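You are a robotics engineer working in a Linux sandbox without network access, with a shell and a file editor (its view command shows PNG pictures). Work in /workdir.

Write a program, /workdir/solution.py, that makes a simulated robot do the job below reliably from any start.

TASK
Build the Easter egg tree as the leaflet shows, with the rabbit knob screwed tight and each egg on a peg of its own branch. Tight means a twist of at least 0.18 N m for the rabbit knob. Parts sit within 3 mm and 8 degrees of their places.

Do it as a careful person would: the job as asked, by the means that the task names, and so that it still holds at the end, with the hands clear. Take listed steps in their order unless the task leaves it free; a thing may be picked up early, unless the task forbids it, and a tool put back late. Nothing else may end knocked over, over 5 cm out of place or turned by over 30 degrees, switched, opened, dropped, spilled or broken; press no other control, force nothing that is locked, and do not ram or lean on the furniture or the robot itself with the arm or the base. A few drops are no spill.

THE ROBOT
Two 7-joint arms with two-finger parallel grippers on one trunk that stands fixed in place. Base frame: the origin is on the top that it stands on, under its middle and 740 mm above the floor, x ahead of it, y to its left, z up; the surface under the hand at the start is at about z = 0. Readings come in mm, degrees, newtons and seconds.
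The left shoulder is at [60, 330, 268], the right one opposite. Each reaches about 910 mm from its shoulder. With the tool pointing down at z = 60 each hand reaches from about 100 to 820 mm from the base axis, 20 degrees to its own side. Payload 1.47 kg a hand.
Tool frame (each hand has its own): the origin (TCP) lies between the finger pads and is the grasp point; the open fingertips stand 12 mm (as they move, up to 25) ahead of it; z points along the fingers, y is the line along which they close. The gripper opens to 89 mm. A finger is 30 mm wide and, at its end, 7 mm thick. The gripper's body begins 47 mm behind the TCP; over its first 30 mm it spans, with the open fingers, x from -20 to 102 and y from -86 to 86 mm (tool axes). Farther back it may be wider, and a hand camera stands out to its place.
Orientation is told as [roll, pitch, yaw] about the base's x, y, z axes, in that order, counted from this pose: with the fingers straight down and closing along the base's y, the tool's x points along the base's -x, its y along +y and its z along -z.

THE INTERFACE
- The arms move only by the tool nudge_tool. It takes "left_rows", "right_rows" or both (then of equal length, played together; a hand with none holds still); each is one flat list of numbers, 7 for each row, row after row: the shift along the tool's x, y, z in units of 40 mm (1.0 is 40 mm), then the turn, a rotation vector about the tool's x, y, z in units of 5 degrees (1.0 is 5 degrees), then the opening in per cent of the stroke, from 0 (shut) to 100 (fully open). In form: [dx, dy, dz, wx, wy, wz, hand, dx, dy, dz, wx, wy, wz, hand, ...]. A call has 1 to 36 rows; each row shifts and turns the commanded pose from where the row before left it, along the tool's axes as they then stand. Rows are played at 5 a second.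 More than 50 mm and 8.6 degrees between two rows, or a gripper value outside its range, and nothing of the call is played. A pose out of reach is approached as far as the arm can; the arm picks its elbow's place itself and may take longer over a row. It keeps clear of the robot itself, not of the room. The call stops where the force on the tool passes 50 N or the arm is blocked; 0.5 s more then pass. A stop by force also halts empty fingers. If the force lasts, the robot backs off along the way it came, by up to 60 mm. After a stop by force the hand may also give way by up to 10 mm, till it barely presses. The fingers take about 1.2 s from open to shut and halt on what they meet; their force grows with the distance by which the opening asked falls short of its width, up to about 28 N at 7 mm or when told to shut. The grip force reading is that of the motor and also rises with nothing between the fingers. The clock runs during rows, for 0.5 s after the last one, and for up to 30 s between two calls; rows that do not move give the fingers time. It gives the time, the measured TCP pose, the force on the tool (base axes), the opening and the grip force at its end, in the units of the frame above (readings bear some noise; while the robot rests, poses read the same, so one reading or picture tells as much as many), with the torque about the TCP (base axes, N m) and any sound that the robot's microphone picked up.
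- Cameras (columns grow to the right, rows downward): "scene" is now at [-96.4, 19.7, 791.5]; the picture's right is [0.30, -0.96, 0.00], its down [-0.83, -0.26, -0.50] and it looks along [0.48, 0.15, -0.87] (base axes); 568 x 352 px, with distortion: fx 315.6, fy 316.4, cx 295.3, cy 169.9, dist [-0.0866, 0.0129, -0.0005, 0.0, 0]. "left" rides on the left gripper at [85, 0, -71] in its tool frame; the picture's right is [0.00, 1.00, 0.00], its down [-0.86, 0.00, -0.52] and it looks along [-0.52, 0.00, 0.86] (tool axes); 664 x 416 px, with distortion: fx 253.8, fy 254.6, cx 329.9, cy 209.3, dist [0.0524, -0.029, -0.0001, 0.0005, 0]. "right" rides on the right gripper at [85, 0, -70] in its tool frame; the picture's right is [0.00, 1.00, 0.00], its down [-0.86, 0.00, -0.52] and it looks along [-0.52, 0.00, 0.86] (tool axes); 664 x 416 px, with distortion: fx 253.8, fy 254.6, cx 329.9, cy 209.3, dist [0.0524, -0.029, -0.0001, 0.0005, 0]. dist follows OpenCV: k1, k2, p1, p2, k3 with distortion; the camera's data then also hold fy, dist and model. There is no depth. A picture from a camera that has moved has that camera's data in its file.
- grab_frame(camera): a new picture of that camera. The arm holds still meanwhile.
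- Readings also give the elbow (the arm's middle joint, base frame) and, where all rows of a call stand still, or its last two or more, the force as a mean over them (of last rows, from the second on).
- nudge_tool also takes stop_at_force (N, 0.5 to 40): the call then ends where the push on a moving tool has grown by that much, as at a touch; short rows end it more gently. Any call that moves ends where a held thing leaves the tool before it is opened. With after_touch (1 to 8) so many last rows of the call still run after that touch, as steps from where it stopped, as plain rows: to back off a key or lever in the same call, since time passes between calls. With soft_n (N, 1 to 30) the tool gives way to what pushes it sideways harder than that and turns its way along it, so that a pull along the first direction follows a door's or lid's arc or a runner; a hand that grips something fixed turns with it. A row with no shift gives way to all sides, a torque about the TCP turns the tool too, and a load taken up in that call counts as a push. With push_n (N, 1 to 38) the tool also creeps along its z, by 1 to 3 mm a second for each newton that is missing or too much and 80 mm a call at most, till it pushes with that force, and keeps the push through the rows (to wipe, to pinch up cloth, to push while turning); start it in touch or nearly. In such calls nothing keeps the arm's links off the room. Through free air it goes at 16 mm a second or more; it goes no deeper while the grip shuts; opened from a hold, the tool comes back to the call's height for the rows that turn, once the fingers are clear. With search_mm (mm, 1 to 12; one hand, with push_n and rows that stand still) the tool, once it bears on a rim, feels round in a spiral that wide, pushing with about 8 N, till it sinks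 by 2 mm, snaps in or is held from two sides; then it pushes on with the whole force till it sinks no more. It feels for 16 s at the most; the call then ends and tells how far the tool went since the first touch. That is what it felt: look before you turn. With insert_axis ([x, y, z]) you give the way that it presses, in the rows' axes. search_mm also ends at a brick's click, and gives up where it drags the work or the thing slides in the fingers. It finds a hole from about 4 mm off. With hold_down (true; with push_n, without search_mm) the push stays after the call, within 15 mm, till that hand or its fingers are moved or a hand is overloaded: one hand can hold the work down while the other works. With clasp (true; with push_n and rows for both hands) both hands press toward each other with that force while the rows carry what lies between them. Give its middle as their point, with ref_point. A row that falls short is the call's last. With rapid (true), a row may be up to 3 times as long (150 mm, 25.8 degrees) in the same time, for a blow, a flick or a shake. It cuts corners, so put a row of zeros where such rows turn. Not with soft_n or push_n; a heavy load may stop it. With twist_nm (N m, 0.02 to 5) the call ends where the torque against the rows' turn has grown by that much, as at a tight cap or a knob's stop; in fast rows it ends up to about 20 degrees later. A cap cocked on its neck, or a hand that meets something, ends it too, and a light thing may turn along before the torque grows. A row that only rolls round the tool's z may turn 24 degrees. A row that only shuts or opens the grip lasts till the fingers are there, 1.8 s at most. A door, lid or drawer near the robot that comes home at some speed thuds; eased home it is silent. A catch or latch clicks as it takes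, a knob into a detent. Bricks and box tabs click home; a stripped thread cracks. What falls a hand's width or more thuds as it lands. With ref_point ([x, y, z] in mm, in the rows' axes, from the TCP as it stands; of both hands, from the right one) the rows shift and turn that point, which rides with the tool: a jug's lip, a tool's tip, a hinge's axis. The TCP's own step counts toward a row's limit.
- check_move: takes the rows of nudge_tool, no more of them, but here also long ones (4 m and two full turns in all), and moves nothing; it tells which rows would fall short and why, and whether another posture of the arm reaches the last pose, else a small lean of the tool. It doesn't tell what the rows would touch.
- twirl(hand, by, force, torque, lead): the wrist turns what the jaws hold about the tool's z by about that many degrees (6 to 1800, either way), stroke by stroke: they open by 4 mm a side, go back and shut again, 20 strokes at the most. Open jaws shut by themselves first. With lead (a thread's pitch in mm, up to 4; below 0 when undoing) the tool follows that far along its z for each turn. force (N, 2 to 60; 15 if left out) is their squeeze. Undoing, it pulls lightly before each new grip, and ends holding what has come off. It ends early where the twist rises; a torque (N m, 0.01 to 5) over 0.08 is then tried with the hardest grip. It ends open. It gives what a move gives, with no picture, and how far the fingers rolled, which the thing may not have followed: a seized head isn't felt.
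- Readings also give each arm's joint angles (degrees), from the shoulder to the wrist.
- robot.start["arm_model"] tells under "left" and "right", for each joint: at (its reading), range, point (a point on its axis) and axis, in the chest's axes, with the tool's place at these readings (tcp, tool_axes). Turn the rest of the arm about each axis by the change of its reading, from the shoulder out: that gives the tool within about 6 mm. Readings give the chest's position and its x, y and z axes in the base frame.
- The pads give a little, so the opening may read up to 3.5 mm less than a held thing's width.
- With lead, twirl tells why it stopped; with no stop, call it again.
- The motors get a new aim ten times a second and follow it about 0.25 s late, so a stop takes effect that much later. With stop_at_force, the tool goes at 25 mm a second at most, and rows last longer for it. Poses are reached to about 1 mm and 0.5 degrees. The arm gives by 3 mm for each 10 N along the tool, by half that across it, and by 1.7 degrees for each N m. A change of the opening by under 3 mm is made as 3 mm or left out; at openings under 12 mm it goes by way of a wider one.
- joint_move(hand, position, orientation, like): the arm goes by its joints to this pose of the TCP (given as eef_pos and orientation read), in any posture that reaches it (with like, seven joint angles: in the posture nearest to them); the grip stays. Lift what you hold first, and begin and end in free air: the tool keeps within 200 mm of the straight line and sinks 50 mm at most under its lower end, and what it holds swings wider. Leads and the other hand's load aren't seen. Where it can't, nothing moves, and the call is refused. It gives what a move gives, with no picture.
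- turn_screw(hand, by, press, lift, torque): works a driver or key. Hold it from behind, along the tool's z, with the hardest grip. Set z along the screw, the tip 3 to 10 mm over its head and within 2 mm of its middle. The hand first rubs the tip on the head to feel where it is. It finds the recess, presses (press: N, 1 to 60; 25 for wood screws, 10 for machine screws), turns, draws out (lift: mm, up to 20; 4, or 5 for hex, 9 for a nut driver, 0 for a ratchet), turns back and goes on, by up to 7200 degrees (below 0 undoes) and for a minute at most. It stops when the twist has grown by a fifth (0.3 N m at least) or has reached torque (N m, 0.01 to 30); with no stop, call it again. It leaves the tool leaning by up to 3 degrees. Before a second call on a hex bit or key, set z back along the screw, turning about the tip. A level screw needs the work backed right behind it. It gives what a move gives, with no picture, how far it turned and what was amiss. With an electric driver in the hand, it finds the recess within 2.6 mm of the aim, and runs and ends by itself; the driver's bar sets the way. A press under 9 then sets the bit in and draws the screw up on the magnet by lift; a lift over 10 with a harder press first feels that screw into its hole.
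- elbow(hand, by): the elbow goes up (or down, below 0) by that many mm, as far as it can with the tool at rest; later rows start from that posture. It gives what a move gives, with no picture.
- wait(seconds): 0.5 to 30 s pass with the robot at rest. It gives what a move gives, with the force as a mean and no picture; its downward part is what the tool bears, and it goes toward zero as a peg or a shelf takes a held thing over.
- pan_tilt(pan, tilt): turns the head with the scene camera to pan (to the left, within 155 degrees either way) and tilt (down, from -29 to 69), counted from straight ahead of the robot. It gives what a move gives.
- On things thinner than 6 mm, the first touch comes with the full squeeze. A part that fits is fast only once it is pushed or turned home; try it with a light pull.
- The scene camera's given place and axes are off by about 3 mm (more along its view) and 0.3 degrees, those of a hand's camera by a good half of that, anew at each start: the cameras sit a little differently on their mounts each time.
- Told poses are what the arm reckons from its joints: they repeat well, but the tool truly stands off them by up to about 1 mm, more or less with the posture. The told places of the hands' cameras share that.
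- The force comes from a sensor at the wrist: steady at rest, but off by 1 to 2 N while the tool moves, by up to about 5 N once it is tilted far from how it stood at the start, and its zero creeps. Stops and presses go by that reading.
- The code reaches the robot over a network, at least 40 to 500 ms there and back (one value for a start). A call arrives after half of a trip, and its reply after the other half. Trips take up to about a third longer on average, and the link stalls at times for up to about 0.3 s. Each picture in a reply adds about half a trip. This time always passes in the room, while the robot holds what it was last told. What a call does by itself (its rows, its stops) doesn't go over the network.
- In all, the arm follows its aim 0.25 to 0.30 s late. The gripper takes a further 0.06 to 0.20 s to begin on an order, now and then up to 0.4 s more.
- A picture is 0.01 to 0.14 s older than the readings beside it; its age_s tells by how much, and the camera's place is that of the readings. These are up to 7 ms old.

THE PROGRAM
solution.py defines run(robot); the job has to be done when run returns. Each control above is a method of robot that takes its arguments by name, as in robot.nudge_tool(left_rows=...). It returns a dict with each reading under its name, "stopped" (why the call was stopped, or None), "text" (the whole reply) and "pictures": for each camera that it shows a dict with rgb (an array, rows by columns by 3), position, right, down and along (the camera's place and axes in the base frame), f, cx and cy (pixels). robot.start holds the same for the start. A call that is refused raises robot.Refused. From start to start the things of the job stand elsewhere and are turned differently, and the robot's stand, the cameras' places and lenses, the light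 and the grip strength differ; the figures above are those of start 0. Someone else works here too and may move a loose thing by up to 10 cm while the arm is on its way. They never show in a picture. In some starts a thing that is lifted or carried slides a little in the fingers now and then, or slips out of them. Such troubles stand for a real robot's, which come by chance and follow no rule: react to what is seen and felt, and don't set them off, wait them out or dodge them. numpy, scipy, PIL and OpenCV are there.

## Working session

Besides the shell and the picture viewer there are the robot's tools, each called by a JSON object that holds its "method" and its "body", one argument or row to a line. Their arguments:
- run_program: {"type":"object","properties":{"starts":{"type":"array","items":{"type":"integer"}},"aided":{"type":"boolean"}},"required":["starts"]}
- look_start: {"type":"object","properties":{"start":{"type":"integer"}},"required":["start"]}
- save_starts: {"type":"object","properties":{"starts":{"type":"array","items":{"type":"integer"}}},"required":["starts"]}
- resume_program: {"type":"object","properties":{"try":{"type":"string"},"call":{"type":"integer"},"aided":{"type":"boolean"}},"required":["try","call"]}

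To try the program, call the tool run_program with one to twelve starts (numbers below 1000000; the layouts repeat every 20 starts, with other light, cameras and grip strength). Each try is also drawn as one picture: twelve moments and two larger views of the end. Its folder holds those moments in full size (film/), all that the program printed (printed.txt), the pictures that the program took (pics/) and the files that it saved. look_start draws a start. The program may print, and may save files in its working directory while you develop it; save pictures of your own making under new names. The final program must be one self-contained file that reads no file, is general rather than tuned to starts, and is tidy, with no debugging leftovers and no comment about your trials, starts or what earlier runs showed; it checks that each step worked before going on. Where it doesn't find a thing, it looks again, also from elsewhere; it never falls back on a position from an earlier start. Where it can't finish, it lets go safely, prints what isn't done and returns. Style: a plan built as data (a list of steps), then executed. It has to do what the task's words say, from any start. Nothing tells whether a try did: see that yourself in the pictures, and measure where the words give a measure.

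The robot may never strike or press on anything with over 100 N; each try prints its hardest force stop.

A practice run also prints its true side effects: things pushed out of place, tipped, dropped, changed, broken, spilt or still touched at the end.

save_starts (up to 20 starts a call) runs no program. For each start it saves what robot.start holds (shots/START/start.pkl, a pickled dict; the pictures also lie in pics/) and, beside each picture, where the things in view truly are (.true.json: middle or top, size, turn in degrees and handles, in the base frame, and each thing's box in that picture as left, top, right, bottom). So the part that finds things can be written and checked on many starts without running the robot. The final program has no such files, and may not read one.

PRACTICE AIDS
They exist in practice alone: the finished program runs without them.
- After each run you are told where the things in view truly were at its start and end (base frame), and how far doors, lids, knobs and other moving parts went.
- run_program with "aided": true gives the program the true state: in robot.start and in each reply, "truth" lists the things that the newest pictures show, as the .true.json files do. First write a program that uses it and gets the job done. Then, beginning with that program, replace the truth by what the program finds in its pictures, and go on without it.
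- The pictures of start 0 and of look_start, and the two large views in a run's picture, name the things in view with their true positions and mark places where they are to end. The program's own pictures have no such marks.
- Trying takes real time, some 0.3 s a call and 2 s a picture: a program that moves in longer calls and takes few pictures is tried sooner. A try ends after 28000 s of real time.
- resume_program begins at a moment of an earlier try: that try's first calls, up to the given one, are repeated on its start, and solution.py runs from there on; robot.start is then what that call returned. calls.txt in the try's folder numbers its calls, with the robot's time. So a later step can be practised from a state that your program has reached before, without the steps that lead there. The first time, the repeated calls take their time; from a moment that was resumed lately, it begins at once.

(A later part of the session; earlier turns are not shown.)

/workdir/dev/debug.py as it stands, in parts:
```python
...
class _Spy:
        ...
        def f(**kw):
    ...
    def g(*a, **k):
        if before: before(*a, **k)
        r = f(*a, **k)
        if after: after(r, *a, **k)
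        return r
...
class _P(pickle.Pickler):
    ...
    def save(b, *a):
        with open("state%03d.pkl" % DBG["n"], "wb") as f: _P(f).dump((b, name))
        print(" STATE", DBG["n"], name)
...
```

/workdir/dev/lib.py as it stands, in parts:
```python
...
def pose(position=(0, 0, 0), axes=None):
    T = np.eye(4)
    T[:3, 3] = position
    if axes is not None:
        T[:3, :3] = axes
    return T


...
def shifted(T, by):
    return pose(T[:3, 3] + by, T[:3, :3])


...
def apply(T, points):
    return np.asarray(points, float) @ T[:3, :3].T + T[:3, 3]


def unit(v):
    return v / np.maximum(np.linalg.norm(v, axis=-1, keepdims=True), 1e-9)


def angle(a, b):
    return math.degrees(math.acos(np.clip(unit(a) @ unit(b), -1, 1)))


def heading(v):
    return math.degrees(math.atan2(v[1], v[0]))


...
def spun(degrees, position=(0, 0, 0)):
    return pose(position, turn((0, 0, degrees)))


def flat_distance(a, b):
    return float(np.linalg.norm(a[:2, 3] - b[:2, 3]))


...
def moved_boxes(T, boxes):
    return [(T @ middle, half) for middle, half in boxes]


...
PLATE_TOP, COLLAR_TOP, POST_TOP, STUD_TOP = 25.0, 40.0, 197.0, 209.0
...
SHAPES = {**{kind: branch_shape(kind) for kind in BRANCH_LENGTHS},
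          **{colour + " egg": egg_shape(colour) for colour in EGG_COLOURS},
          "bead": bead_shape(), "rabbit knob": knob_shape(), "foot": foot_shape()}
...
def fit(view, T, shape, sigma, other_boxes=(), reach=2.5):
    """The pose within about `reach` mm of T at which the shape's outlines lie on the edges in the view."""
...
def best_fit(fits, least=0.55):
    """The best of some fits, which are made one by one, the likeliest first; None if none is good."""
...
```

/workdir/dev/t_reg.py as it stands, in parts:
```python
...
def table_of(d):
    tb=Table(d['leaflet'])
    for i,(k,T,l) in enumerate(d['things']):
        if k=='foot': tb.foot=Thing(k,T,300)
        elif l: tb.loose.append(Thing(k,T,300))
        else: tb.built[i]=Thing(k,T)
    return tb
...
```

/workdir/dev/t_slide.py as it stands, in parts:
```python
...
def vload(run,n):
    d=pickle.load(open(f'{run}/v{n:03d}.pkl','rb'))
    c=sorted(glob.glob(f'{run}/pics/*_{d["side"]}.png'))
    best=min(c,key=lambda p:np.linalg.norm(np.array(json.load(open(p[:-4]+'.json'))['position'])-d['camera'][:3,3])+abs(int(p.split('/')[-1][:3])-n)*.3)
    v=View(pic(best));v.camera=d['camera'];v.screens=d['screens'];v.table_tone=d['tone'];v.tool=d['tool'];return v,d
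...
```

View /workdir/pics/z.png

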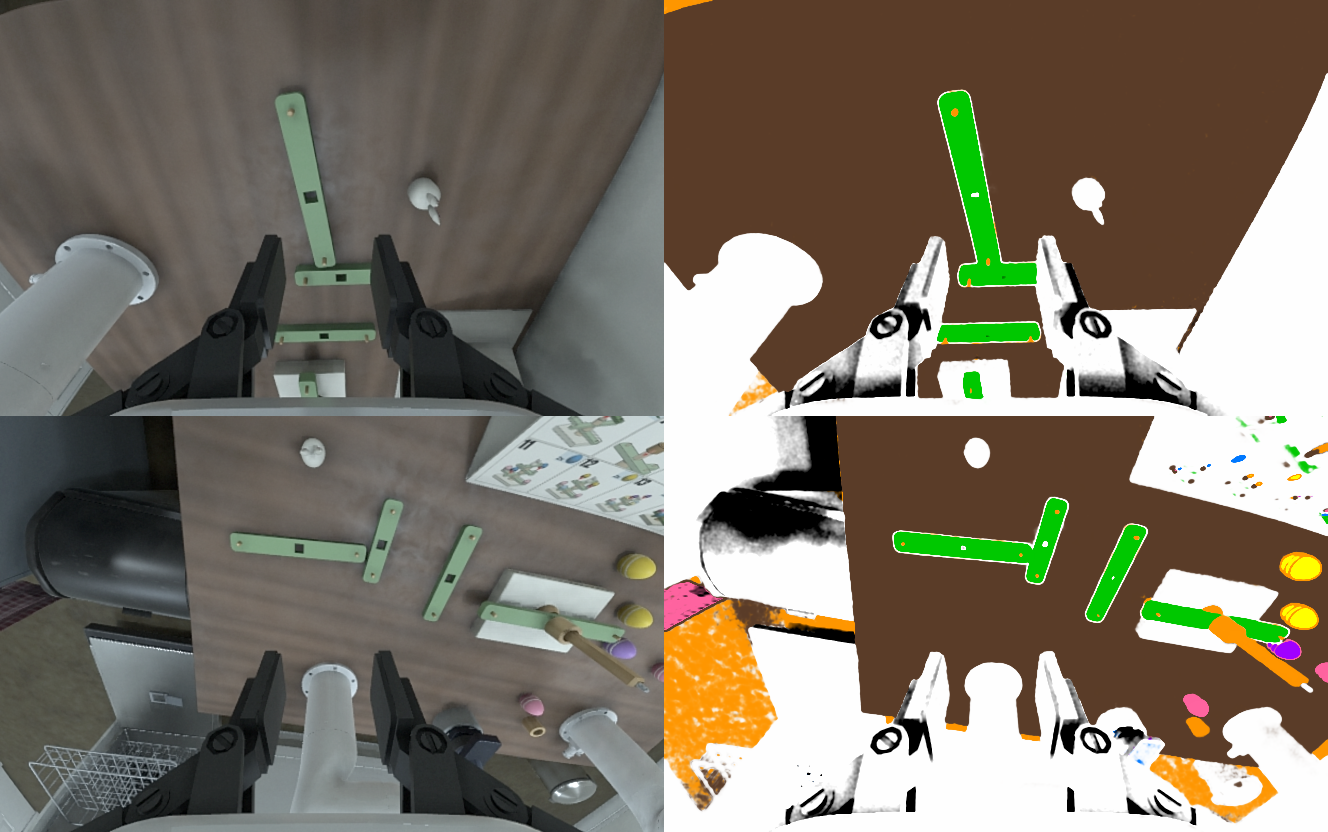

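```bash
cd /workdir/dev; grep -E "^ (PICK|D |L |R |STATE)|^Setback|^Done" /workdir/runs/031_start62/log.txt | cut -c1-170 | head -100
```

```text
Done: survey
 STATE 7 site_foot
Done: site foot
 STATE 7 make_room
 PICK #7 t=17 rabbit knob [430.  74.  16.] left c=5.8 off=19 lean=90 roll=-97>-90 J3=-0 aside=60 to [505. 327.  35.]
 L #17 load s=0.92 n=66 k=1 moved [-0.5  0.1 -0.6  0.   1.3  0. ] err None None
Done: make room
 STATE 20 put_on
 PICK #20 t=49 longest branch [278. 266.   7.] right c=7.1 off=76 lean=-0 roll=-66>33 J3=-0 aside=135 to [330.  86.  67.]
 R #32 foot s=0.60 n=98 k=15 moved [-14.8  -3. ] -1.0
 L #32 load s=0.80 n=163 k=1 moved [ 0.  -0.3 -0.1  0.  -0.2 -0.1] err None None
 D #35 CATCH [  0.3  -0.5 168.8] [-0.1 -0. ]
 D #37 CATCH [ -0.5   0.2 168.4] [-0.   0.2]
 R #40 foot s=0.67 n=97 k=15 moved [-0.7 -7.6] -0.4
 L #40 load s=0.81 n=172 k=1 moved [ 0.1  0.1 -0.5 -0.  -0.2 -0.1] err None None
 D #43 CATCH [ -0.1   1.  168.8] [0.6 0.3]
 D #45 CATCH [  1.4   1.4 168.7] [0.2 0.3]
 R #48 foot s=0.96 n=96 k=2 moved [-0.3 -9.4] -0.0
 L #48 load s=0.83 n=175 k=1 moved [ 0.   0.1 -0.2 -0.  -0.1 -0. ] err None None
 D #51 CATCH [  2.7   3.2 168.9] [0.1 0.2]
 D #53 CATCH [  4.2   3.3 168.4] [-0.2  0.1]
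 R #56 foot s=0.94 n=100 k=1 moved [-0.1 -0.3] 0.0
 L #56 load s=0.80 n=164 k=1 moved [-0.  -0.  -0.7 -0.1 -0.5  0. ] err None None
 D #59 CATCH [  0.9   2.9 169.2] [0.1 0.5]
 D #61 CATCH [ -0.4   3.8 167.1] [-0.7  0.3]
 R #64 foot s=0.95 n=100 k=1 moved [0.2 0. ] 0.1
 L #64 load s=0.81 n=170 k=1 moved [ 0.  -0.  -0.1  0.  -0.   0. ] err None None
 D #67 CATCH [ -3.    4.4 157.1] [0.2 0.2]
 D #69 CATCH [ -2.2   4.  156.4] [0.3 0. ]
 R #72 foot s=0.95 n=101 k=1 moved [-0.1 -0.3] -0.0
 L #72 load s=0.80 n=165 k=1 moved [-0.1  0.   0.  -0.   0.  -0. ] err None None
 D #75 CATCH [ -1.2   4.3 156.6] [0.1 0. ]
 D #77 CATCH [ -2.1   4.1 156.5] [0.1 0. ]
Setback in step 'put on longest branch': the longest branch does not go down to its place
 STATE 79 recover
 L #82 load s=0.91 n=172 k=1 moved [-0.1  0.1  0.  -0.  -0.  -0.1] err None None
 STATE 95 put_on
 PICK #95 t=176 longest branch [255. 265.   7.] right c=6.9 off=76 lean=-0 roll=-29>32 J3=-0 aside=60 to [316.  65.  67.]
 R #105 foot s=0.95 n=102 k=1 moved [0.3 0.5] 0.0
 L #105 load s=0.77 n=171 k=1 moved [-0.   0.   0.3 -0.  -0.1  0.2] err None None
 D #108 CATCH [ -0.2   0.  168.9] [0.1 0.2]
 D #110 CATCH [  1.3   0.5 168.6] [0.1 0.1]
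 R #113 foot s=0.96 n=102 k=1 moved [-0.1 -0.3] -0.0
 L #113 load s=0.79 n=167 k=1 moved [ 0.   0.  -0.2 -0.  -0.1  0. ] err None None
 D #116 CATCH [ -0.1   1.5 156.6] [-0.1  0.1]
 D #118 CATCH [ -1.    2.5 156.5] [ 0.2 -0.1]
 R #121 foot s=0.95 n=101 k=1 moved [0.1 0.6] -0.1
 L #121 load s=0.79 n=166 k=1 moved [-0. -0. -0. -0. -0.  0.] err None None
 D #124 CATCH [  0.5   2.6 168.5] [0.3 0.5]
 D #126 CATCH [  0.9   3.4 168.5] [0. 0.]
 R #129 foot s=0.95 n=102 k=1 moved [0.1 0.2] 0.1
 L #129 load s=0.78 n=170 k=1 moved [-0.1 -0.  -0.8 -0.1 -0.6  0. ] err None None
 D #132 CATCH [ -0.3   3.8 162.4] [ 0.2 -0.1]
 D #134 CATCH [  0.6   3.4 162.5] [0.8 0.5]
 R #137 foot s=0.95 n=102 k=1 moved [-0.4  2.2] -0.0
 L #137 load s=0.76 n=172 k=245 moved [ 0.5  0.   4.8 -0.   3.2 -0. ] err None None
 D #140 CATCH [  1.2   3.4 168.6] [-0.2  0.1]
 D #142 CATCH [  1.2   3.4 168.5] [-0.1 -0.2]
 R #145 foot s=0.94 n=107 k=1 moved [0.3 0.6] 0.1
 L #145 load s=0.84 n=170 k=1 moved [-0.2  0.  -0.3 -0.  -0.3  0. ] err None None
 D #148 CATCH [  0.4   3.4 168.8] [0.3 0. ]
 D #150 CATCH [  2.3   3.3 168.5] [-0.   0.5]
Setback in step 'put on longest branch': the longest branch does not go down to its place
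 STATE 152 recover
 L #155 load s=0.88 n=172 k=1 moved [-0.2  0.1 -0.  -0.1 -0.1 -0. ] err None None
 STATE 167 put_on
 PICK #167 t=294 longest branch [ 305. -210.    7.] left c=6.9 off=76 lean=-0 roll=59>-33 J3=0 aside=60 to [313. -83.  67.]
 R #178 foot s=1.00 n=106 k=2 moved [-0.4 -5.5] -0.1
 L #178 load s=0.89 n=170 k=1 moved [ 1.4  0.1 -0.6  0.1 -0.1 -0.2] err None None
 D #181 CATCH [  0.    0.  106.9] [0.2 0.4]
 D #183 home [ 0.6 -0.1  0.4] [ 0.4 -0.3]
Done: put on longest branch
 STATE 186 put_on
 PICK #186 t=342 bead [186.  76.  17.] right c=5.1 off=11 lean=41 roll=-12>22 J3=-0 aside=60 to [317.  -2.  87.]
 R #198 foot s=0.89 n=158 k=1 moved [0.1 0.1] 0.1
 L #198 load s=0.98 n=78 k=18 moved [-0.3 -0.   0.   0.  -0.6 -0. ] err None None
 D #202 home [1.4 1.  0.1] [-0.5 -0. ]
Done: put on bead
 STATE 205 put_on
 PICK #205 t=389 long branch [435. 422.   7.] left c=7.3 off=76 lean=-0 roll=-15>45 J3=0 aside=60 to [390. -14. 115.]
 R #217 foot s=1.00 n=97 k=1 moved [-0.7 -0.4] -0.1
 L #217 load s=0.91 n=138 k=1 moved [ 0.   0.4 -0.2  0.1 -0.2 -0. ] err None None
 D #221 home [0.8 0.7 0.5] free
Done: put on long branch
 STATE 224 put_on
 PICK #224 t=433 bead [ 117. -211.   17.] left c=5.2 off=11 lean=41 roll=83>51 J3=0 aside=60 to [324. -13. 135.]
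 R #235 foot s=0.97 n=159 k=1 moved [-0.1  0.5] 0.1
 L #235 load s=0.82 n=82 k=1 moved [-0.7  0.1  0.4 -0.1 -0.8  0.1] err None None
 D #239 home [0.2 0.4 0.2] free
Done: put on bead
 STATE 242 put_on
 PICK #242 t=472 short branch [312. 163.   7.] right c=5.5 off=42 lean=-0 roll=-50>34 J3=-0 aside=60 to [314.  30. 163.]
 R #254 foot s=1.00 n=98 k=1 moved [1.  0.4] 0.1
 L #254 load s=0.76 n=172 k=245 moved [ 0.1  0.1 -0.  -0.1  0.  -0.2] err None None
 D #257 home [-0.   0.6  1. ] free
Done: put on short branch
 STATE 260 put_on
 PICK #260 t=518 bead [ 264. -395.   17.] right c=4.6 off=11 lean=41 roll=31>37 J3=-0 aside=60 to [314.  -1. 183.]
 R #271 foot s=0.88 n=96 k=1 moved [-0.4  0.8] -0.0
 L #271 load s=0.83 n=80 k=4 moved [-0.   0.1  0.5 -0.1  0.8  0.1] err None None
```

```bash
cd /workdir/dev; grep -v -E "^   seen|^      lag" /workdir/runs/031_start62/log.txt | sed -n '/PICK #20 /,/#48 picture/p' | cut -c1-250; python3 - <<'EOF'
from PIL import Image
import glob
ims=[Image.open(glob.glob(f'/workdir/runs/031_start62/d{n:03d}_foot.jpg')[0]).crop((330,100,1000,832)) for n in (32,56)]
W=Image.new('RGB',(1340,732));W.paste(ims[0],(0,0));W.paste(ims[1],(670,0));W.save('/workdir/pics/z.png')
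EOF
```

```text
 PICK #20 t=49 longest branch [278. 266.   7.] right c=7.1 off=76 lean=-0 roll=-66>33 J3=-0 aside=135 to [330.  86.  67.]
  #21 t=55 nudge l n=12  p=[505.6, 327.0, 360.1] o=[0.0, 0.4, 90.0] F=[0.2, -0.3, 0.2] M=[0.05, 0.04, -0.01] w=47.2 q=[16, -6, -15, 102, -1, 84, -88] 
  #22 t=58 joint l n=0  p=[-244.2, 633.5, 389.8] o=[0.0, 0.0, -45.2] F=[0.6, 0.0, 0.4] M=[0.0, 0.1, 0.0] w=47.2 q=[-129, -8, -6, 99, -1, 89, 0] 
  #23 t=62 joint r n=0  p=[299.5, 153.7, 359.8] o=[0.0, 0.1, 177.9] F=[0.3, -0.2, 0.2] M=[0.02, 0.04, 0.0] w=88.8 q=[62, 13, 2, 79, 0, 88, 66] 
  #24 t=66 nudge r n=14  p=[354.1, 263.2, 97.4] o=[0.0, 0.1, 177.9] F=[0.1, 0.0, 0.2] M=[-0.01, 0.02, -0.02] w=43.6 q=[62, 46, 2, 72, -2, 62, 67] 
  #25 t=67 nudge r n=2  p=[354.1, 263.2, 97.4] o=[0.0, 0.1, 177.9] F=[0.0, 0.0, 0.2] M=[-0.01, 0.01, -0.02] w=88.8 q=[62, 46, 2, 72, -2, 62, 67] 
  #26 picture right
  #27 t=70 nudge r n=4  p=[356.0, 263.7, 76.9] o=[-0.1, 0.1, 177.9] F=[0.2, -0.2, 0.3] M=[0.04, 0.02, -0.01] w=42.8 q=[62, 48, 2, 72, -2, 60, 67] 
  #28 t=72 nudge r n=11 {'stop_at_force': 5} p=[355.5, 263.7, 27.7] o=[0.0, -0.2, 178.2] F=[0.2, -0.2, 0.0] M=[0.03, 0.04, -0.01] w=42.8 q=[62, 52, 2, 73, -2, 55, 66] 
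  #29 t=74 nudge r n=2  p=[355.6, 263.6, 27.6] o=[0.0, -0.2, 178.2] F=[0.4, -0.2, 0.2] M=[0.03, 0.06, -0.02] w=28.0 q=[62, 52, 2, 73, -2, 55, 66] 
  #30 t=76 nudge r n=5  p=[355.8, 263.7, 97.3] o=[0.0, -0.1, 178.2] F=[0.3, -0.1, -0.4] M=[0.01, 0.01, -0.02] w=28.0 q=[62, 46, 3, 71, -2, 63, 66] 
  #31 t=80 nudge r n=20  p=[330.2, 87.1, 258.8] o=[-0.1, -0.2, -90.0] F=[0.0, -0.1, -0.5] M=[0.05, 0.01, -0.01] w=28.0 q=[43, 4, 14, 107, -1, 69, -32] 
  #32 picture right
 R #32 foot s=0.60 n=98 k=15 moved [-14.8  -3. ] -1.0
 L #32 load s=0.80 n=163 k=1 moved [ 0.  -0.3 -0.1  0.  -0.2 -0.1] err None None
  #33 t=82 nudge r n=3  p=[316.1, 82.7, 255.8] o=[-0.1, -0.1, -90.6] F=[0.1, -0.1, -0.4] M=[0.07, 0.02, -0.01] w=28.0 q=[44, 2, 15, 110, -1, 68, -31] 
  #34 t=84 nudge r n=5 {'stop_at_force': 4} p=[317.3, 82.9, 242.3] o=[-0.1, -0.1, -91.1] F=[0.3, -0.1, -0.4] M=[0.07, 0.05, -0.01] w=28.0 q=[44, 3, 15, 111, -1, 66, -30] 
  #35 t=85 nudge r n=36 {'stop_at_force': 3} p=[316.8, 82.7, 236.6] o=[-0.1, -0.1, -91.1] F=[0.3, -0.2, -0.4] M=[0.08, 0.05, -0.02] w=28.0 q=[44, 3, 15, 112, -1, 65, -30] stopped in row 5 (right hand): TOUCH
 D #35 CATCH [  0.3  -0.5 168.8] [-0.1 -0. ]
  #36 t=87 nudge r n=3  p=[316.6, 81.5, 240.6] o=[-0.1, 0.0, -90.6] F=[0.4, -0.1, -0.3] M=[0.07, 0.06, -0.02] w=28.0 q=[44, 3, 15, 112, -1, 66, -31] 
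  #37 t=88 nudge r n=36 {'stop_at_force': 3} p=[316.1, 81.9, 236.2] o=[-0.1, 0.0, -90.6] F=[0.2, -0.1, -0.2] M=[0.04, 0.06, -0.03] w=28.0 q=[44, 3, 15, 112, -1, 65, -31] stopped in row 3 (right hand): TOUCH
 D #37 CATCH [ -0.5   0.2 168.4] [-0.   0.2]
  #38 t=89 nudge r n=3  p=[315.0, 82.8, 240.3] o=[-0.1, 0.0, -90.6] F=[0.4, -0.1, -0.3] M=[0.08, 0.07, -0.01] w=28.0 q=[44, 3, 15, 112, -1, 66, -31] 
  #39 t=90 nudge r n=3  p=[316.3, 82.8, 259.1] o=[-0.1, 0.0, -90.6] F=[-0.1, 0.2, -0.6] M=[0.03, 0.0, -0.02] w=28.0 q=[44, 2, 15, 109, 0, 69, -31] 
  #40 picture right
 R #40 foot s=0.67 n=97 k=15 moved [-0.7 -7.6] -0.4
 L #40 load s=0.81 n=172 k=1 moved [ 0.1  0.1 -0.5 -0.  -0.2 -0.1] err None None
  #41 t=92 nudge r n=3  p=[314.9, 74.3, 255.3] o=[-0.1, 0.1, -91.1] F=[0.5, 0.0, -0.3] M=[0.05, 0.09, -0.01] w=28.0 q=[43, 1, 15, 112, 0, 68, -31] 
  #42 t=94 nudge r n=5 {'stop_at_force': 4} p=[314.7, 74.7, 241.8] o=[-0.1, 0.7, -91.1] F=[0.3, -0.2, -0.3] M=[0.09, 0.05, -0.01] w=28.0 q=[43, 1, 15, 114, 0, 65, -31] 
  #43 t=95 nudge r n=36 {'stop_at_force': 3} p=[315.0, 74.5, 236.4] o=[-0.1, 0.1, -91.1] F=[0.0, 0.4, 0.7] M=[-0.06, 0.05, -0.03] w=28.0 q=[43, 1, 15, 114, 0, 65, -31] stopped in row 5 (right hand): TOUCH
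 D #43 CATCH [ -0.1   1.  168.8] [0.6 0.3]
  #44 t=96 nudge r n=3  p=[313.9, 75.9, 240.2] o=[-0.1, 0.2, -91.0] F=[0.2, 0.0, -0.4] M=[0.05, 0.04, -0.02] w=28.0 q=[43, 1, 15, 114, 0, 65, -31] 
  #45 t=98 nudge r n=36 {'stop_at_force': 3} p=[314.6, 76.0, 236.3] o=[-0.1, 0.1, -91.1] F=[-0.1, 0.2, 0.6] M=[-0.03, 0.05, -0.05] w=28.0 q=[43, 2, 15, 114, 0, 65, -31] stopped in row 4 (right hand): TOUCH
 D #45 CATCH [  1.4   1.4 168.7] [0.2 0.3]
  #46 t=99 nudge r n=3  p=[313.4, 77.2, 240.1] o=[-0.1, 0.2, -91.1] F=[0.3, 0.0, -0.5] M=[0.04, 0.04, -0.02] w=28.0 q=[43, 1, 15, 113, 0, 65, -31] 
  #47 t=100 nudge r n=3  p=[316.8, 74.6, 259.0] o=[-0.1, 0.3, -91.1] F=[0.2, 0.0, -0.6] M=[0.05, 0.02, 0.0] w=28.0 q=[43, 1, 15, 111, 0, 68, -31] 
  #48 picture right
```

View /workdir/pics/z.png

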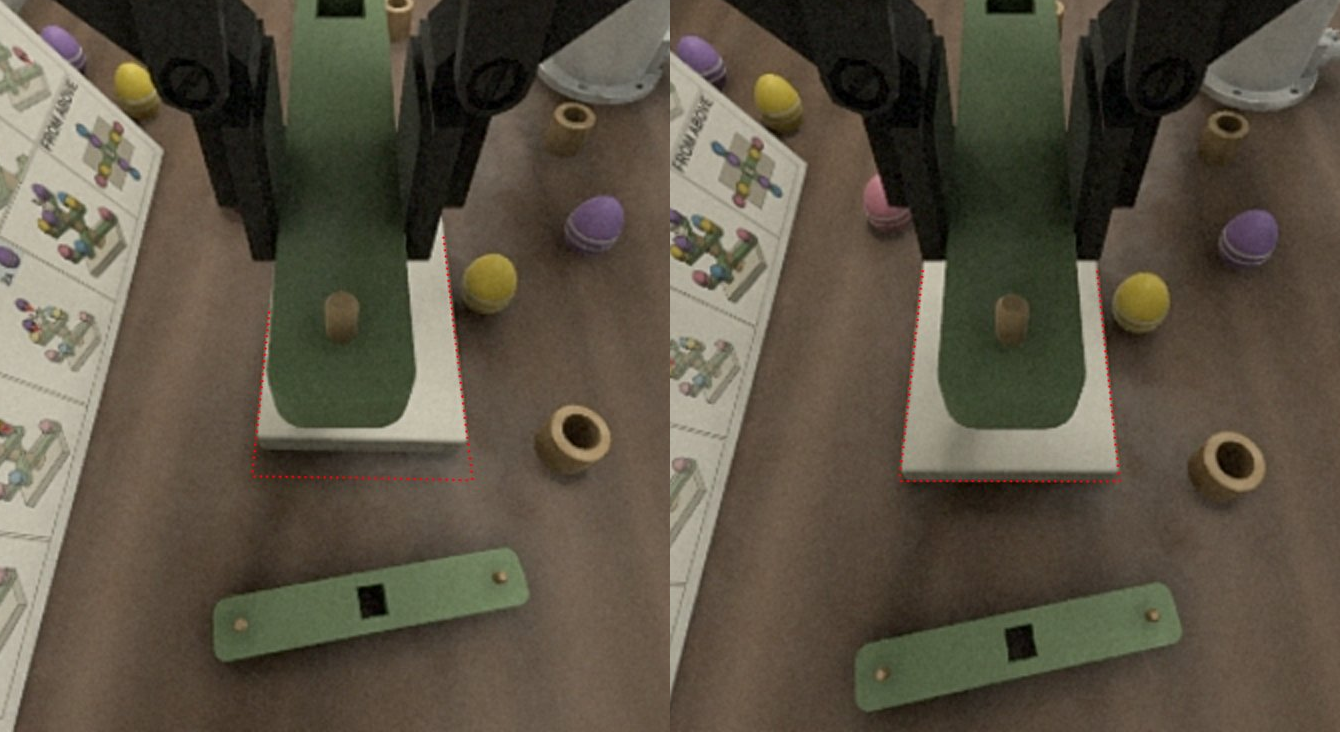

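```bash
cd /workdir/dev; sed -n '/^Match = /,$p' p3_view.py; cat t_st.py; grep -E "STATE|Setback" /workdir/runs/031_start62/log.txt | tail -22 | head -8
```

```text
Match = namedtuple("Match", "points pixels normals weights reach")
# `support` is the share of the `count` visible outline points that lie on an edge.
Fit = namedtuple("Fit", "pose support count")


def outline(view, points):
    """Points some three pixels apart on the outline of a convex piece, with its outward normals."""
    local = view.local(points)
    ahead = local[:, 2] > 15
    if ahead.sum() < 3:
        return np.zeros((0, 3)), np.zeros((0, 2))
    points, local = points[ahead], local[ahead]
    hull = cv2.convexHull((1000 * local[:, :2] / local[:, 2:]).astype(np.float32), returnPoints=False).ravel()
    hull = np.r_[hull, hull[0]]
    run = np.r_[0, np.cumsum(np.linalg.norm(np.diff(unit(local[hull]), axis=0), axis=1))]
    marks = np.arange(0.5, max(8, run[-1] * view.focal[0] / 3), 1.0)
    marks *= run[-1] / (marks[-1] + 0.5)
    side = np.clip(np.searchsorted(run, marks) - 1, 0, len(hull) - 2)
    a, b = points[hull[side]], points[hull[side + 1]]
    on_line = a + (b - a) * ((marks - run[side]) / np.maximum(run[side + 1] - run[side], 1e-9))[:, None]
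    along = unit(view.project(on_line + 0.01 * (b - a)) - view.project(on_line))
    return on_line, np.c_[along[:, 1], -along[:, 0]]


def colour_edges(view, pixels, normals, image, reach, inward):
    """Along each normal, the place where the colour ends."""
    steps = np.arange(-min(reach, inward), reach + 0.1, 0.5)
    profile = view.sample(image, pixels[:, None] + steps[:, None] * normals[:, None]) - 0.5
    total = np.cumsum(profile, axis=1)
    best = total.argmax(1)
    inside = total.max(1) - np.minimum(total.min(1, where=np.arange(len(steps)) <= best[:, None], initial=0), 0)
    outside = total.max(1) - total[:, -1]
    clarity = np.maximum(np.minimum(inside, 2 * outside + 0.3), 0.3 * outside / len(steps))
    return steps[best] + 0.25, np.clip(clarity, 0, 1)


def sharp_edges(view, pixels, normals, reach, stripe=0.0):
    """Along each normal, the nearest strong change of colour, or the middle of a light stripe of that width."""
    span = max(1, round(2 * stripe))
    steps = np.arange(-reach - (span + 1) / 2, reach + (span + 1) / 2 + 0.1, 0.5)
    line = pixels[:, None] + steps[:, None] * normals[:, None]
    across = (normals[:, ::-1] * (1, -1))[:, None]
    profile = sum(view.sample(view.smooth, line + k * across, cv2.INTER_CUBIC) for k in (-1, 0, 1)) / 3
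    if stripe:
        pale = gaussian_filter1d(profile.min(-1), span / 4, axis=1)
        slope = pale[:, span:-span] - (pale[:, 2 * span:] + pale[:, :-2 * span]) / 2
    else:
        slope = np.linalg.norm(profile[:, 2:] - profile[:, :-2], axis=-1)
    before, here, after = slope[:, :-2], slope[:, 1:-1], slope[:, 2:]
    places = steps[span + 1:-span - 1]
    merit = np.where((here >= before) & (here > after), here, 0) * np.exp(-0.5 * (places / reach) ** 2)
    pick = np.arange(len(pixels)), merit.argmax(1)
    fine = 0.25 * (before[pick] - after[pick]) / np.minimum(before[pick] - 2 * here[pick] + after[pick], -1e-6)
    return places[pick[1]] + np.clip(fine, -0.25, 0.25), np.clip((merit[pick] - 3) / 12, 0, 1)


def visible_outline(view, T, piece, boxes):
    """The visible points of a piece's outline, their normals, and their share of the whole outline."""
    points, normals = outline(view, apply(T, piece.points))
    own, eye = apply(inverse(T), points), apply(inverse(T), view.eye)
    counts = (unit(own * (1, 1, 0)) * unit(eye - own)).sum(1) > 0.3 if piece.painted else own[:, 2] > piece.above
    shown = view.shows(points, boxes)
    keep = counts & shown
    return points[keep], normals[keep], shown.mean() if keep.any() else 0.0


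def match_piece(view, T, piece, boxes, reach, by_colour):
    """The edges within `reach` mm of a piece's outline."""
    points, normals, share = visible_outline(view, T, piece, boxes)
    if not share:
        return None
    pixels, scale = view.project(points), view.pixels_per_mm(points.mean(0))
    if piece.painted and scale < 1:
        return None
    reach = float(np.clip(round(2 * reach * scale) / 2, 1.5, 25))
    if by_colour:
        inward = max(2, piece.depth * scale)
        offsets, weights = colour_edges(view, pixels, normals, view.tone(piece.tone), reach, inward)
    else:
        offsets, weights = sharp_edges(view, pixels, normals, reach, 1.8 * scale * piece.painted)
    return Match(apply(inverse(T), points), pixels + offsets[:, None] * normals, normals, weights, reach)


def settle(view, T, start, matches, sigma, pivot):
    """Moves pose T onto the matched edges; sigma is how far it may stray from start (3 shifts, 3 turns)."""
    own, pixels, normals, weights = (np.concatenate([m[k] for m in matches]) for k in range(4))
    scale = np.concatenate([np.full(len(m.weights), max(0.35, m.reach / 4)) for m in matches])
    for _ in range(4):
        middle, points = apply(T, pivot), apply(T, own)
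        local = view.local(points)
        pull = normals * view.focal / local[:, 2:]
        pull = np.c_[pull, -(pull * local[:, :2]).sum(1) / local[:, 2]] @ view.camera[:3, :3].T
        rows = np.c_[pull, np.radians(np.cross(points - middle, pull))] * sigma
        misses = ((pixels - view.project(points)) * normals).sum(1)
        trust = weights / (1 + (misses / scale) ** 2) / (2 * scale) ** 2
        strayed = np.r_[middle - apply(start, pivot), turn_between(start, T)] / np.maximum(sigma, 1e-3)
        step = sigma * np.linalg.solve(rows.T @ (rows * trust[:, None]) + np.eye(6),
                                       rows.T @ (trust * misses) - strayed * (sigma > 0))
        T = pose(middle + step[:3], turn(step[3:])) @ pose(-middle) @ T
    return Fit(T, float(np.mean((weights > 0.15) & (np.abs(misses) < 0.9))), len(misses))


def fit(view, T, shape, sigma, other_boxes=(), reach=2.5):
    """The pose within about `reach` mm of T at which the shape's outlines lie on the edges in the view."""
    result = Fit(T, 0.0, 0)
    stages = [(r, True) for r in (20, 10, 4) if r <= reach] + [(2.5, False), (1.2, False), (0.6, False)]
    own_boxes = [] if shape.spins is ALL_ROUND else [(middle, half - 0.8) for middle, half in shape.boxes]
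    for stage, by_colour in stages:
        boxes = [*other_boxes, *moved_boxes(result.pose, own_boxes)]
        matches = [match_piece(view, result.pose, piece, boxes, stage, by_colour)
                   for piece in shape.pieces if (piece.tone if by_colour else piece.sharp)]
        matches = [m for m in matches if m is not None]
        if matches:
            result = settle(view, result.pose, T, matches, np.asarray(sigma, float), (0, 0, shape.middle))
    return result


def best_fit(fits, least=0.55):
    """The best of some fits, which are made one by one, the likeliest first; None if none is good."""
    best = None
    for found in fits:
        if found.count >= 25 and found.support > (best.support + 0.03 if best else least):
            best = found
            if best.support > 0.77:
                break
    return best


def colour_match(view, T, shape, other_boxes=()):
    """How much of its colour lies just inside a shape's outline, how much more than outside, and the share in view."""
    points, normals, share = visible_outline(view, T, shape.pieces[0], other_boxes)
    if not share:
        return 0.0, 0.0, 0.0
    pixels, step = view.project(points), normals * (1.2 + 2.5 * view.pixels_per_mm(points.mean(0)))
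    inside, outside = (float(view.sample(view.tone(shape.tone), pixels + k * step).mean()) for k in (-1, 1))
    return inside, inside - outside, share


import pickle, sys, time
from lib import *
import lib
class Fake:
    class Refused(Exception): pass
def state(folder,n):
    class U(pickle.Unpickler):
        def persistent_load(s,k): return Fake()
        def find_class(s,m,name): return getattr(lib,name) if name in ("Builder","Hand","Chain","Table","Planner","Thing","Shape","Piece","View","Move","Step","Place","Grasp","Obstacles") else super().find_class(m,name)
    b,name=U(open(f"/workdir/runs/{folder}/state{n:03d}.pkl","rb")).load()
    for t in [*b.table.things(), *(h.load for h in b.hands if h.load)]: t.shape = SHAPES[t.kind]
    return b
np.set_printoptions(suppress=True,precision=1,linewidth=200)
Setback in step 'put on yellow egg': no hand can take the yellow egg to its place
 STATE 471 recover
 STATE 473 put_on
Setback in step 'put on yellow egg': no hand can take the yellow egg to its place
 STATE 473 recover
 STATE 475 put_on
Setback in step 'put on yellow egg': no hand can take the yellow egg to its place
 STATE 475 recover
```

```bash
cd /workdir/dev; cat /workdir/runs/0{26,27,30,31}_*/log.txt | grep -E "^ R .* foot" | python3 -c "
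import sys,re,numpy as np
R=[]
for l in sys.stdin:
    m=re.search(r's=([\d.]+) n=(\d+) k=(\d+) moved \[(.*?)\] (\S+)',l)
    if m: R.append((float(m[1]),int(m[2]),int(m[3]),np.linalg.norm([float(x) for x in m[4].split()])))
    else: print(l.strip())
R=np.array(R);print(len(R),np.percentile(R[:,0],[0,1,2,5,10,25,50]),np.percentile(R[:,3],[50,90,95,99,100]))
print(R[(R[:,0]<.72)|(R[:,3]>3)].round(2).tolist())
"; for d in /workdir/runs/0{20,21,23,26,27,30,31}_*; do grep -E "^ R .* foot.*moved" $d/log.txt | head -1 | sed "s|^|$(basename $d)|" | cut -c1-100; done | awk '{print}' | grep -E "moved \[ *-?([2-9]|[1-9][0-9])\.|moved \[.* -?([2-9]|[1-9][0-9])\.[0-9 ]*\] -?[0-9.]+( err|$)" | head -20; cat t_slide.py | head -20
```

```text
527 [0.59   0.6726 0.7752 0.84   0.876  0.94   0.97  ] [ 1.11803399  2.28035085  2.6962286   3.8868035  15.10099334]
[[0.96, 84.0, 1.0, 3.26], [0.99, 95.0, 1.0, 3.01], [0.94, 80.0, 2.0, 3.77], [1.0, 84.0, 2.0, 3.77], [1.0, 107.0, 2.0, 5.37], [0.67, 104.0, 15.0, 0.45], [0.63, 104.0, 15.0, 2.06], [0.62, 105.0, 15.0, 0.32], [0.68, 95.0, 15.0, 0.92], [0.59, 97.0, 15.0, 0.67], [0.99, 75.0, 1.0, 3.05], [0.99, 93.0, 2.0, 3.19], [0.97, 66.0, 1.0, 3.1], [0.98, 84.0, 1.0, 3.93], [0.84, 80.0, 2.0, 3.42], [0.84, 153.0, 1.0, 3.67], [0.94, 86.0, 2.0, 3.7], [0.6, 98.0, 15.0, 15.1], [0.67, 97.0, 15.0, 7.63], [0.96, 96.0, 2.0, 9.4], [1.0, 106.0, 2.0, 5.51], [0.93, 72.0, 1.0, 3.22], [1.0, 103.0, 2.0, 3.51], [1.0, 94.0, 1.0, 3.4], [0.93, 87.0, 1.0, 3.04], [0.9, 79.0, 1.0, 3.05]]
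021_start21 R #14 foot s=1.00 n=105 k=2 moved [3.3 2.1] 0.1 err [0.5 0.9] -0.2
021_start23 R #14 foot s=0.66 n=100 k=15 moved [-3.2  0.6] -0.0 err [-0.3  1.3] -0.4
021_start28 R #47 foot s=0.92 n=224 k=1 moved [-2.1  0.8] -0.3 err [0.4 1.7] 0.3
023_start25 R #13 foot s=1.00 n=101 k=1 moved [ 2.7 -1. ] -0.3 err [ 0.9 -1.6] -0.1
023_start26 R #30 foot s=1.00 n=102 k=1 moved [ 0.6 -2.9] -0.1 err [ 1.  -0.5] -0.3
023_start27 R #38 foot s=1.00 n=101 k=1 moved [ 2.6 -0.4] -0.2 err [ 1.7 -0.9] -0.2
023_start29 R #18 foot s=1.00 n=102 k=1 moved [-2.5  1.7] -0.1 err [-0.4  1.1] -0.1
027_start43 R #15 foot s=1.00 n=107 k=2 moved [ 2.6 -4.7] -0.1 err [-0.  -0.8] -0.5
027_start45 R #14 foot s=0.67 n=104 k=15 moved [ 0.2 -0.4] -0.5 err [-1.2 -2.2] 0.1
027_start49 R #19 foot s=0.96 n=104 k=1 moved [-0.8  1.6] -0.1 err [-2.1  4.7] -0.5
031_start62 R #32 foot s=0.60 n=98 k=15 moved [-14.8  -3. ] -1.0
031_start66 R #28 foot s=1.00 n=103 k=2 moved [ 3.5 -0.3] -0.0
from vt import *
import lib,re
def vload(run,n):
    d=pickle.load(open(f'{run}/v{n:03d}.pkl','rb'))
    c=sorted(glob.glob(f'{run}/pics/*_{d["side"]}.png'))
    best=min(c,key=lambda p:np.linalg.norm(np.array(json.load(open(p[:-4]+'.json'))['position'])-d['camera'][:3,3])+abs(int(p.split('/')[-1][:3])-n)*.3)
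    v=View(pic(best));v.camera=d['camera'];v.screens=d['screens'];v.table_tone=d['tone'];v.tool=d['tool'];return v,d
def cases(pattern):
    for f in sorted(glob.glob(f'/workdir/runs/{pattern}/d*_load.jpg')):
        run=f.rsplit('/',1)[0];n=int(f.split('/')[-1][1:4]);v,d=vload(run,n)
        things=[Thing(k,T) for k,T,l in d['things']]
        yield run.split('/')[-1],n,v,d,moved_boxes(inverse(v.tool),[b for t in things for b in t.boxes])
_settle=lib.settle;PER=[]
def settle(view,T,start,matches,sigma,pivot):
    f=_settle(view,T,start,matches,sigma,pivot)
    PER[:]=[(len(m.weights),round(float(np.mean((m.weights>.15)&(np.abs(((m.pixels-view.project(apply(f.pose,m.points)))*m.normals).sum(1))<.9))),2)) for m in matches]
    return f
lib.settle=settle
if __name__=='__main__':
  for run,n,v,d,boxes in cases(sys.argv[1]):
```

```bash
cd /workdir/dev; cat > t_tree.py <<'EOF'
from t_reg import *
import lib
SIG=(5,5,.7,.2,.2,4)
def load(f):
    run=f.rsplit('/',1)[0];n=int(f.split('/')[-1][1:4]);v,d=vload(run,n)
    t=[t for t in d['truth'] if 'foot' in t['name']]
    if not t or not d['load']: return None
    tb=table_of(d);T=spun(t[0]['yaw'],(*t[0]['centre'][:2],0))
    if angle(T[:3,0],tb.foot.pose[:3,0])>90: T=T@spun(180)
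    boxes=[*tb.boxes(but=tb.foot),*moved_boxes(v.tool@d['load'][1],SHAPES[d['load'][0]].boxes)]
    return f'{run[-11:]}:{n}',v,T,boxes,SHAPES[d['load'][0]].family
def A(v,T,boxes,reaches):
    return best_fit(fit(v,T@spun(s),SHAPES['foot'],SIG,boxes,r) for s in (0,) for r in reaches)
def one(f):
    c=load(f)
    if not c: return []
    tag,v,T,boxes,fam=c;out=[]
    ref=A(v,T,boxes,(2.5,))
    if not ref: return []
    top=lambda P:apply(P,(0,0,POST_TOP))[:2]
    to=unit((v.eye-T[:3,3])*(1,1,0))
    for far in (0,3,6,-3,-6,12):
        T0=shifted(spun(heading(ref.pose[:3,0]),ref.pose[:3,3]*(1,1,0)),far*to)
        row=[tag,fam,far,np.linalg.norm(top(ref.pose)-T[:2,3])]
        for reaches in ((2.5,10,20),(10,2.5,20)):
            r=A(v,T0,boxes,reaches)
            row+=[np.linalg.norm(top(r.pose)-T[:2,3]) if r else 99]
        out.append(row)
    return out
if __name__=='__main__':
    fs=sorted(f for p in sys.argv[1].split(',') for f in glob.glob(f'/workdir/runs/{p}*/d*_foot.jpg') if 'start45' not in f)
    with mp.Pool(2) as p: R=[r for rs in p.map(one,fs,8) for r in rs]
    for fam in ('branch','bead','knob','egg'):
        for far in (0,3,6,-3,-6,12):
            X=np.array([r[3:] for r in R if r[1]==fam and r[2]==far])
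            print(fam,far,len(X),'median',np.median(X,0).round(2),'>2.5:',(X>2.5).sum(0),'>4:',(X>4).sum(0))
EOF
export OMP_NUM_THREADS=1 OPENBLAS_NUM_THREADS=1; time timeout 570 python3 t_tree.py 026,027
```

```text
branch 0 80 median [0.9  0.95 0.99] >2.5: [3 4 6] >4: [0 0 1]
branch 3 80 median [0.9  3.03 0.99] >2.5: [ 3 46  8] >4: [ 0 27  2]
branch 6 80 median [0.9  4.58 0.99] >2.5: [ 3 48  5] >4: [ 0 44  1]
branch -3 80 median [0.9  1.09 0.99] >2.5: [3 8 7] >4: [0 1 1]
branch -6 80 median [0.9  1.05 0.98] >2.5: [3 7 6] >4: [0 1 1]
branch 12 80 median [0.9  2.82 2.82] >2.5: [ 3 43 43] >4: [ 0 27 27]
bead 0 54 median [0.76 0.83 0.83] >2.5: [0 0 0] >4: [0 0 0]
bead 3 54 median [0.76 0.91 0.87] >2.5: [0 1 0] >4: [0 0 0]
bead 6 54 median [0.76 0.97 0.9 ] >2.5: [0 1 0] >4: [0 0 0]
bead -3 54 median [0.76 0.86 0.81] >2.5: [0 0 0] >4: [0 0 0]
bead -6 54 median [0.76 0.84 0.79] >2.5: [0 0 0] >4: [0 0 0]
bead 12 54 median [0.76 1.02 1.02] >2.5: [0 2 2] >4: [0 0 0]
knob 0 17 median [1.39 1.45 1.52] >2.5: [0 2 3] >4: [0 1 1]
knob 3 17 median [1.39 1.84 1.5 ] >2.5: [0 5 3] >4: [0 2 1]
knob 6 17 median [1.39 1.51 1.51] >2.5: [0 3 3] >4: [0 2 1]
knob -3 17 median [1.39 1.4  1.51] >2.5: [0 3 3] >4: [0 1 1]
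knob -6 17 median [1.39 1.5  1.5 ] >2.5: [0 3 3] >4: [0 1 1]
knob 12 17 median [1.39 1.61 1.61] >2.5: [0 4 4] >4: [0 2 2]
egg 0 137 median [0.95 0.97 0.97] >2.5: [2 3 3] >4: [0 1 1]
egg 3 137 median [0.95 1.2  0.97] >2.5: [ 2 36  2] >4: [ 0 31  1]
egg 6 137 median [0.95 1.26 0.98] >2.5: [ 2 38  3] >4: [ 0 35  1]
egg -3 137 median [0.95 1.02 0.98] >2.5: [2 9 3] >4: [0 1 1]
egg -6 137 median [0.95 0.99 0.98] >2.5: [ 2 11  3] >4: [0 1 1]
egg 12 137 median [0.95 1.17 1.08] >2.5: [ 2 21 17] >4: [ 0 18 14]
real	1m15.677s
user	2m23.779s
sys	0m4.711s
```

```bash
cd /workdir/dev; cat > t_tree2.py <<'EOF'
from t_tree import *
def fit2(v,T,boxes,r):
    f=fit(v,T,SHAPES['foot'],SIG,boxes,r)
    for _ in range(3):
        moved=flat_distance(f.pose,T)
        if moved<3: break
        T=spun(heading(f.pose[:3,0]),f.pose[:3,3]*(1,1,0));f=fit(v,T,SHAPES['foot'],SIG,boxes,r)
    return f
V={'10,2.5,20':lambda v,T,b:A(v,T,b,(10,2.5,20)),'20,2.5':lambda v,T,b:A(v,T,b,(20,2.5)),
   'rep 10,2.5,20':lambda v,T,b:best_fit(fit2(v,T,b,r) for r in (10,2.5,20)),'rep 20,2.5':lambda v,T,b:best_fit(fit2(v,T,b,r) for r in (20,2.5)),'rep 10,20,2.5':lambda v,T,b:best_fit(fit2(v,T,b,r) for r in (10,20,2.5))}
FARS=(0,4,12,20,30,-12,-25)
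def one(f):
    c=load(f)
    if not c: return []
    tag,v,T,boxes,fam=c;out=[]
    ref=A(v,T,boxes,(2.5,))
    if not ref: return []
    top=lambda P:apply(P,(0,0,POST_TOP))[:2]
    to=unit((v.eye-T[:3,3])*(1,1,0))
    for far in FARS:
        T0=shifted(spun(heading(ref.pose[:3,0]),ref.pose[:3,3]*(1,1,0)),far*to)
        out.append([tag,fam,far]+[np.linalg.norm(top(r.pose)-T[:2,3]) if (r:=g(v,T0,boxes)) else 99 for g in V.values()])
    return out
if __name__=='__main__':
    fs=sorted(f for p in sys.argv[1].split(',') for f in glob.glob(f'/workdir/runs/{p}*/d*_foot.jpg') if 'start45' not in f)
    with mp.Pool(2) as p: R=[r for rs in p.map(one,fs,8) for r in rs]
    print(list(V));pickle.dump(R,open('/tmp/R.pkl','wb'))
    for fam in ('branch','bead','knob','egg'):
        for far in FARS:
            X=np.array([r[3:] for r in R if r[1]==fam and r[2]==far])
            print(fam,far,len(X),'>2.5:',((X>2.5)&(X<99)).sum(0),'>4:',((X>4)&(X<99)).sum(0),'none',(X==99).sum(0))
EOF
export OMP_NUM_THREADS=1 OPENBLAS_NUM_THREADS=1; time timeout 570 python3 t_tree2.py 026,027
```

```text
['10,2.5,20', '20,2.5', 'rep 10,2.5,20', 'rep 20,2.5', 'rep 10,20,2.5']
branch 0 80 >2.5: [6 7 6 7 6] >4: [1 1 1 1 1] none [0 0 0 0 0]
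branch 4 80 >2.5: [8 8 7 8 7] >4: [2 2 2 2 2] none [0 0 0 0 0]
branch 12 80 >2.5: [43  6  6  7  6] >4: [27  2  1  1  1] none [0 0 0 0 0]
branch 20 80 >2.5: [47 43 22 24 22] >4: [47 43 19 22 19] none [28 29 17 20 17]
branch 30 80 >2.5: [29 28 27 24 27] >4: [29 28 25 24 25] none [51 52 26 27 26]
branch -12 80 >2.5: [8 7 7 6 7] >4: [1 1 1 1 1] none [0 0 0 0 0]
branch -25 80 >2.5: [47 47 38 41 38] >4: [47 47 38 41 38] none [33 33 21 21 21]
bead 0 54 >2.5: [0 0 0 0 0] >4: [0 0 0 0 0] none [0 0 0 0 0]
bead 4 54 >2.5: [0 0 0 0 0] >4: [0 0 0 0 0] none [0 0 0 0 0]
bead 12 54 >2.5: [2 0 0 0 0] >4: [0 0 0 0 0] none [0 0 0 0 0]
bead 20 54 >2.5: [11 11  0  0  0] >4: [7 7 0 0 0] none [38 38  4  4  4]
bead 30 54 >2.5: [1 1 0 0 0] >4: [1 1 0 0 0] none [53 53 12 12 12]
bead -12 54 >2.5: [1 0 0 0 0] >4: [0 0 0 0 0] none [0 0 0 0 0]
bead -25 54 >2.5: [13 11  3  2  3] >4: [13 11  3  2  3] none [41 43 16 21 16]
knob 0 17 >2.5: [3 3 3 3 3] >4: [1 1 1 1 1] none [0 0 0 0 0]
knob 4 17 >2.5: [3 3 3 3 3] >4: [1 1 1 1 1] none [0 0 0 0 0]
knob 12 17 >2.5: [4 3 3 3 3] >4: [2 1 1 1 1] none [0 0 0 0 0]
knob 20 17 >2.5: [0 0 2 2 2] >4: [0 0 0 0 0] none [17 17  2  2  2]
knob 30 17 >2.5: [0 0 1 0 1] >4: [0 0 0 0 0] none [17 17 13 13 13]
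knob -12 17 >2.5: [2 3 3 3 3] >4: [1 1 1 1 1] none [0 0 0 0 0]
knob -25 17 >2.5: [1 1 0 0 0] >4: [1 1 0 0 0] none [16 16 14 14 14]
egg 0 137 >2.5: [3 3 3 3 3] >4: [1 1 1 1 1] none [0 0 0 0 0]
egg 4 137 >2.5: [2 3 2 3 2] >4: [1 1 1 1 1] none [0 0 0 0 0]
egg 12 137 >2.5: [16  3  3  2  3] >4: [13  1  1  1  1] none [1 1 1 1 1]
egg 20 137 >2.5: [52 46 10 10 10] >4: [49 43  8  9  8] none [28 32 19 19 19]
egg 30 137 >2.5: [34 32 23 18 23] >4: [34 32 23 17 23] none [103 105  52  60  52]
egg -12 137 >2.5: [3 2 3 2 3] >4: [1 1 1 1 1] none [0 0 0 0 0]
egg -25 137 >2.5: [24 19  8 10  8] >4: [22 17  7  8  7] none [107 112  61  62  61]
real	5m14.855s
user	10m16.072s
sys	0m4.790s
```

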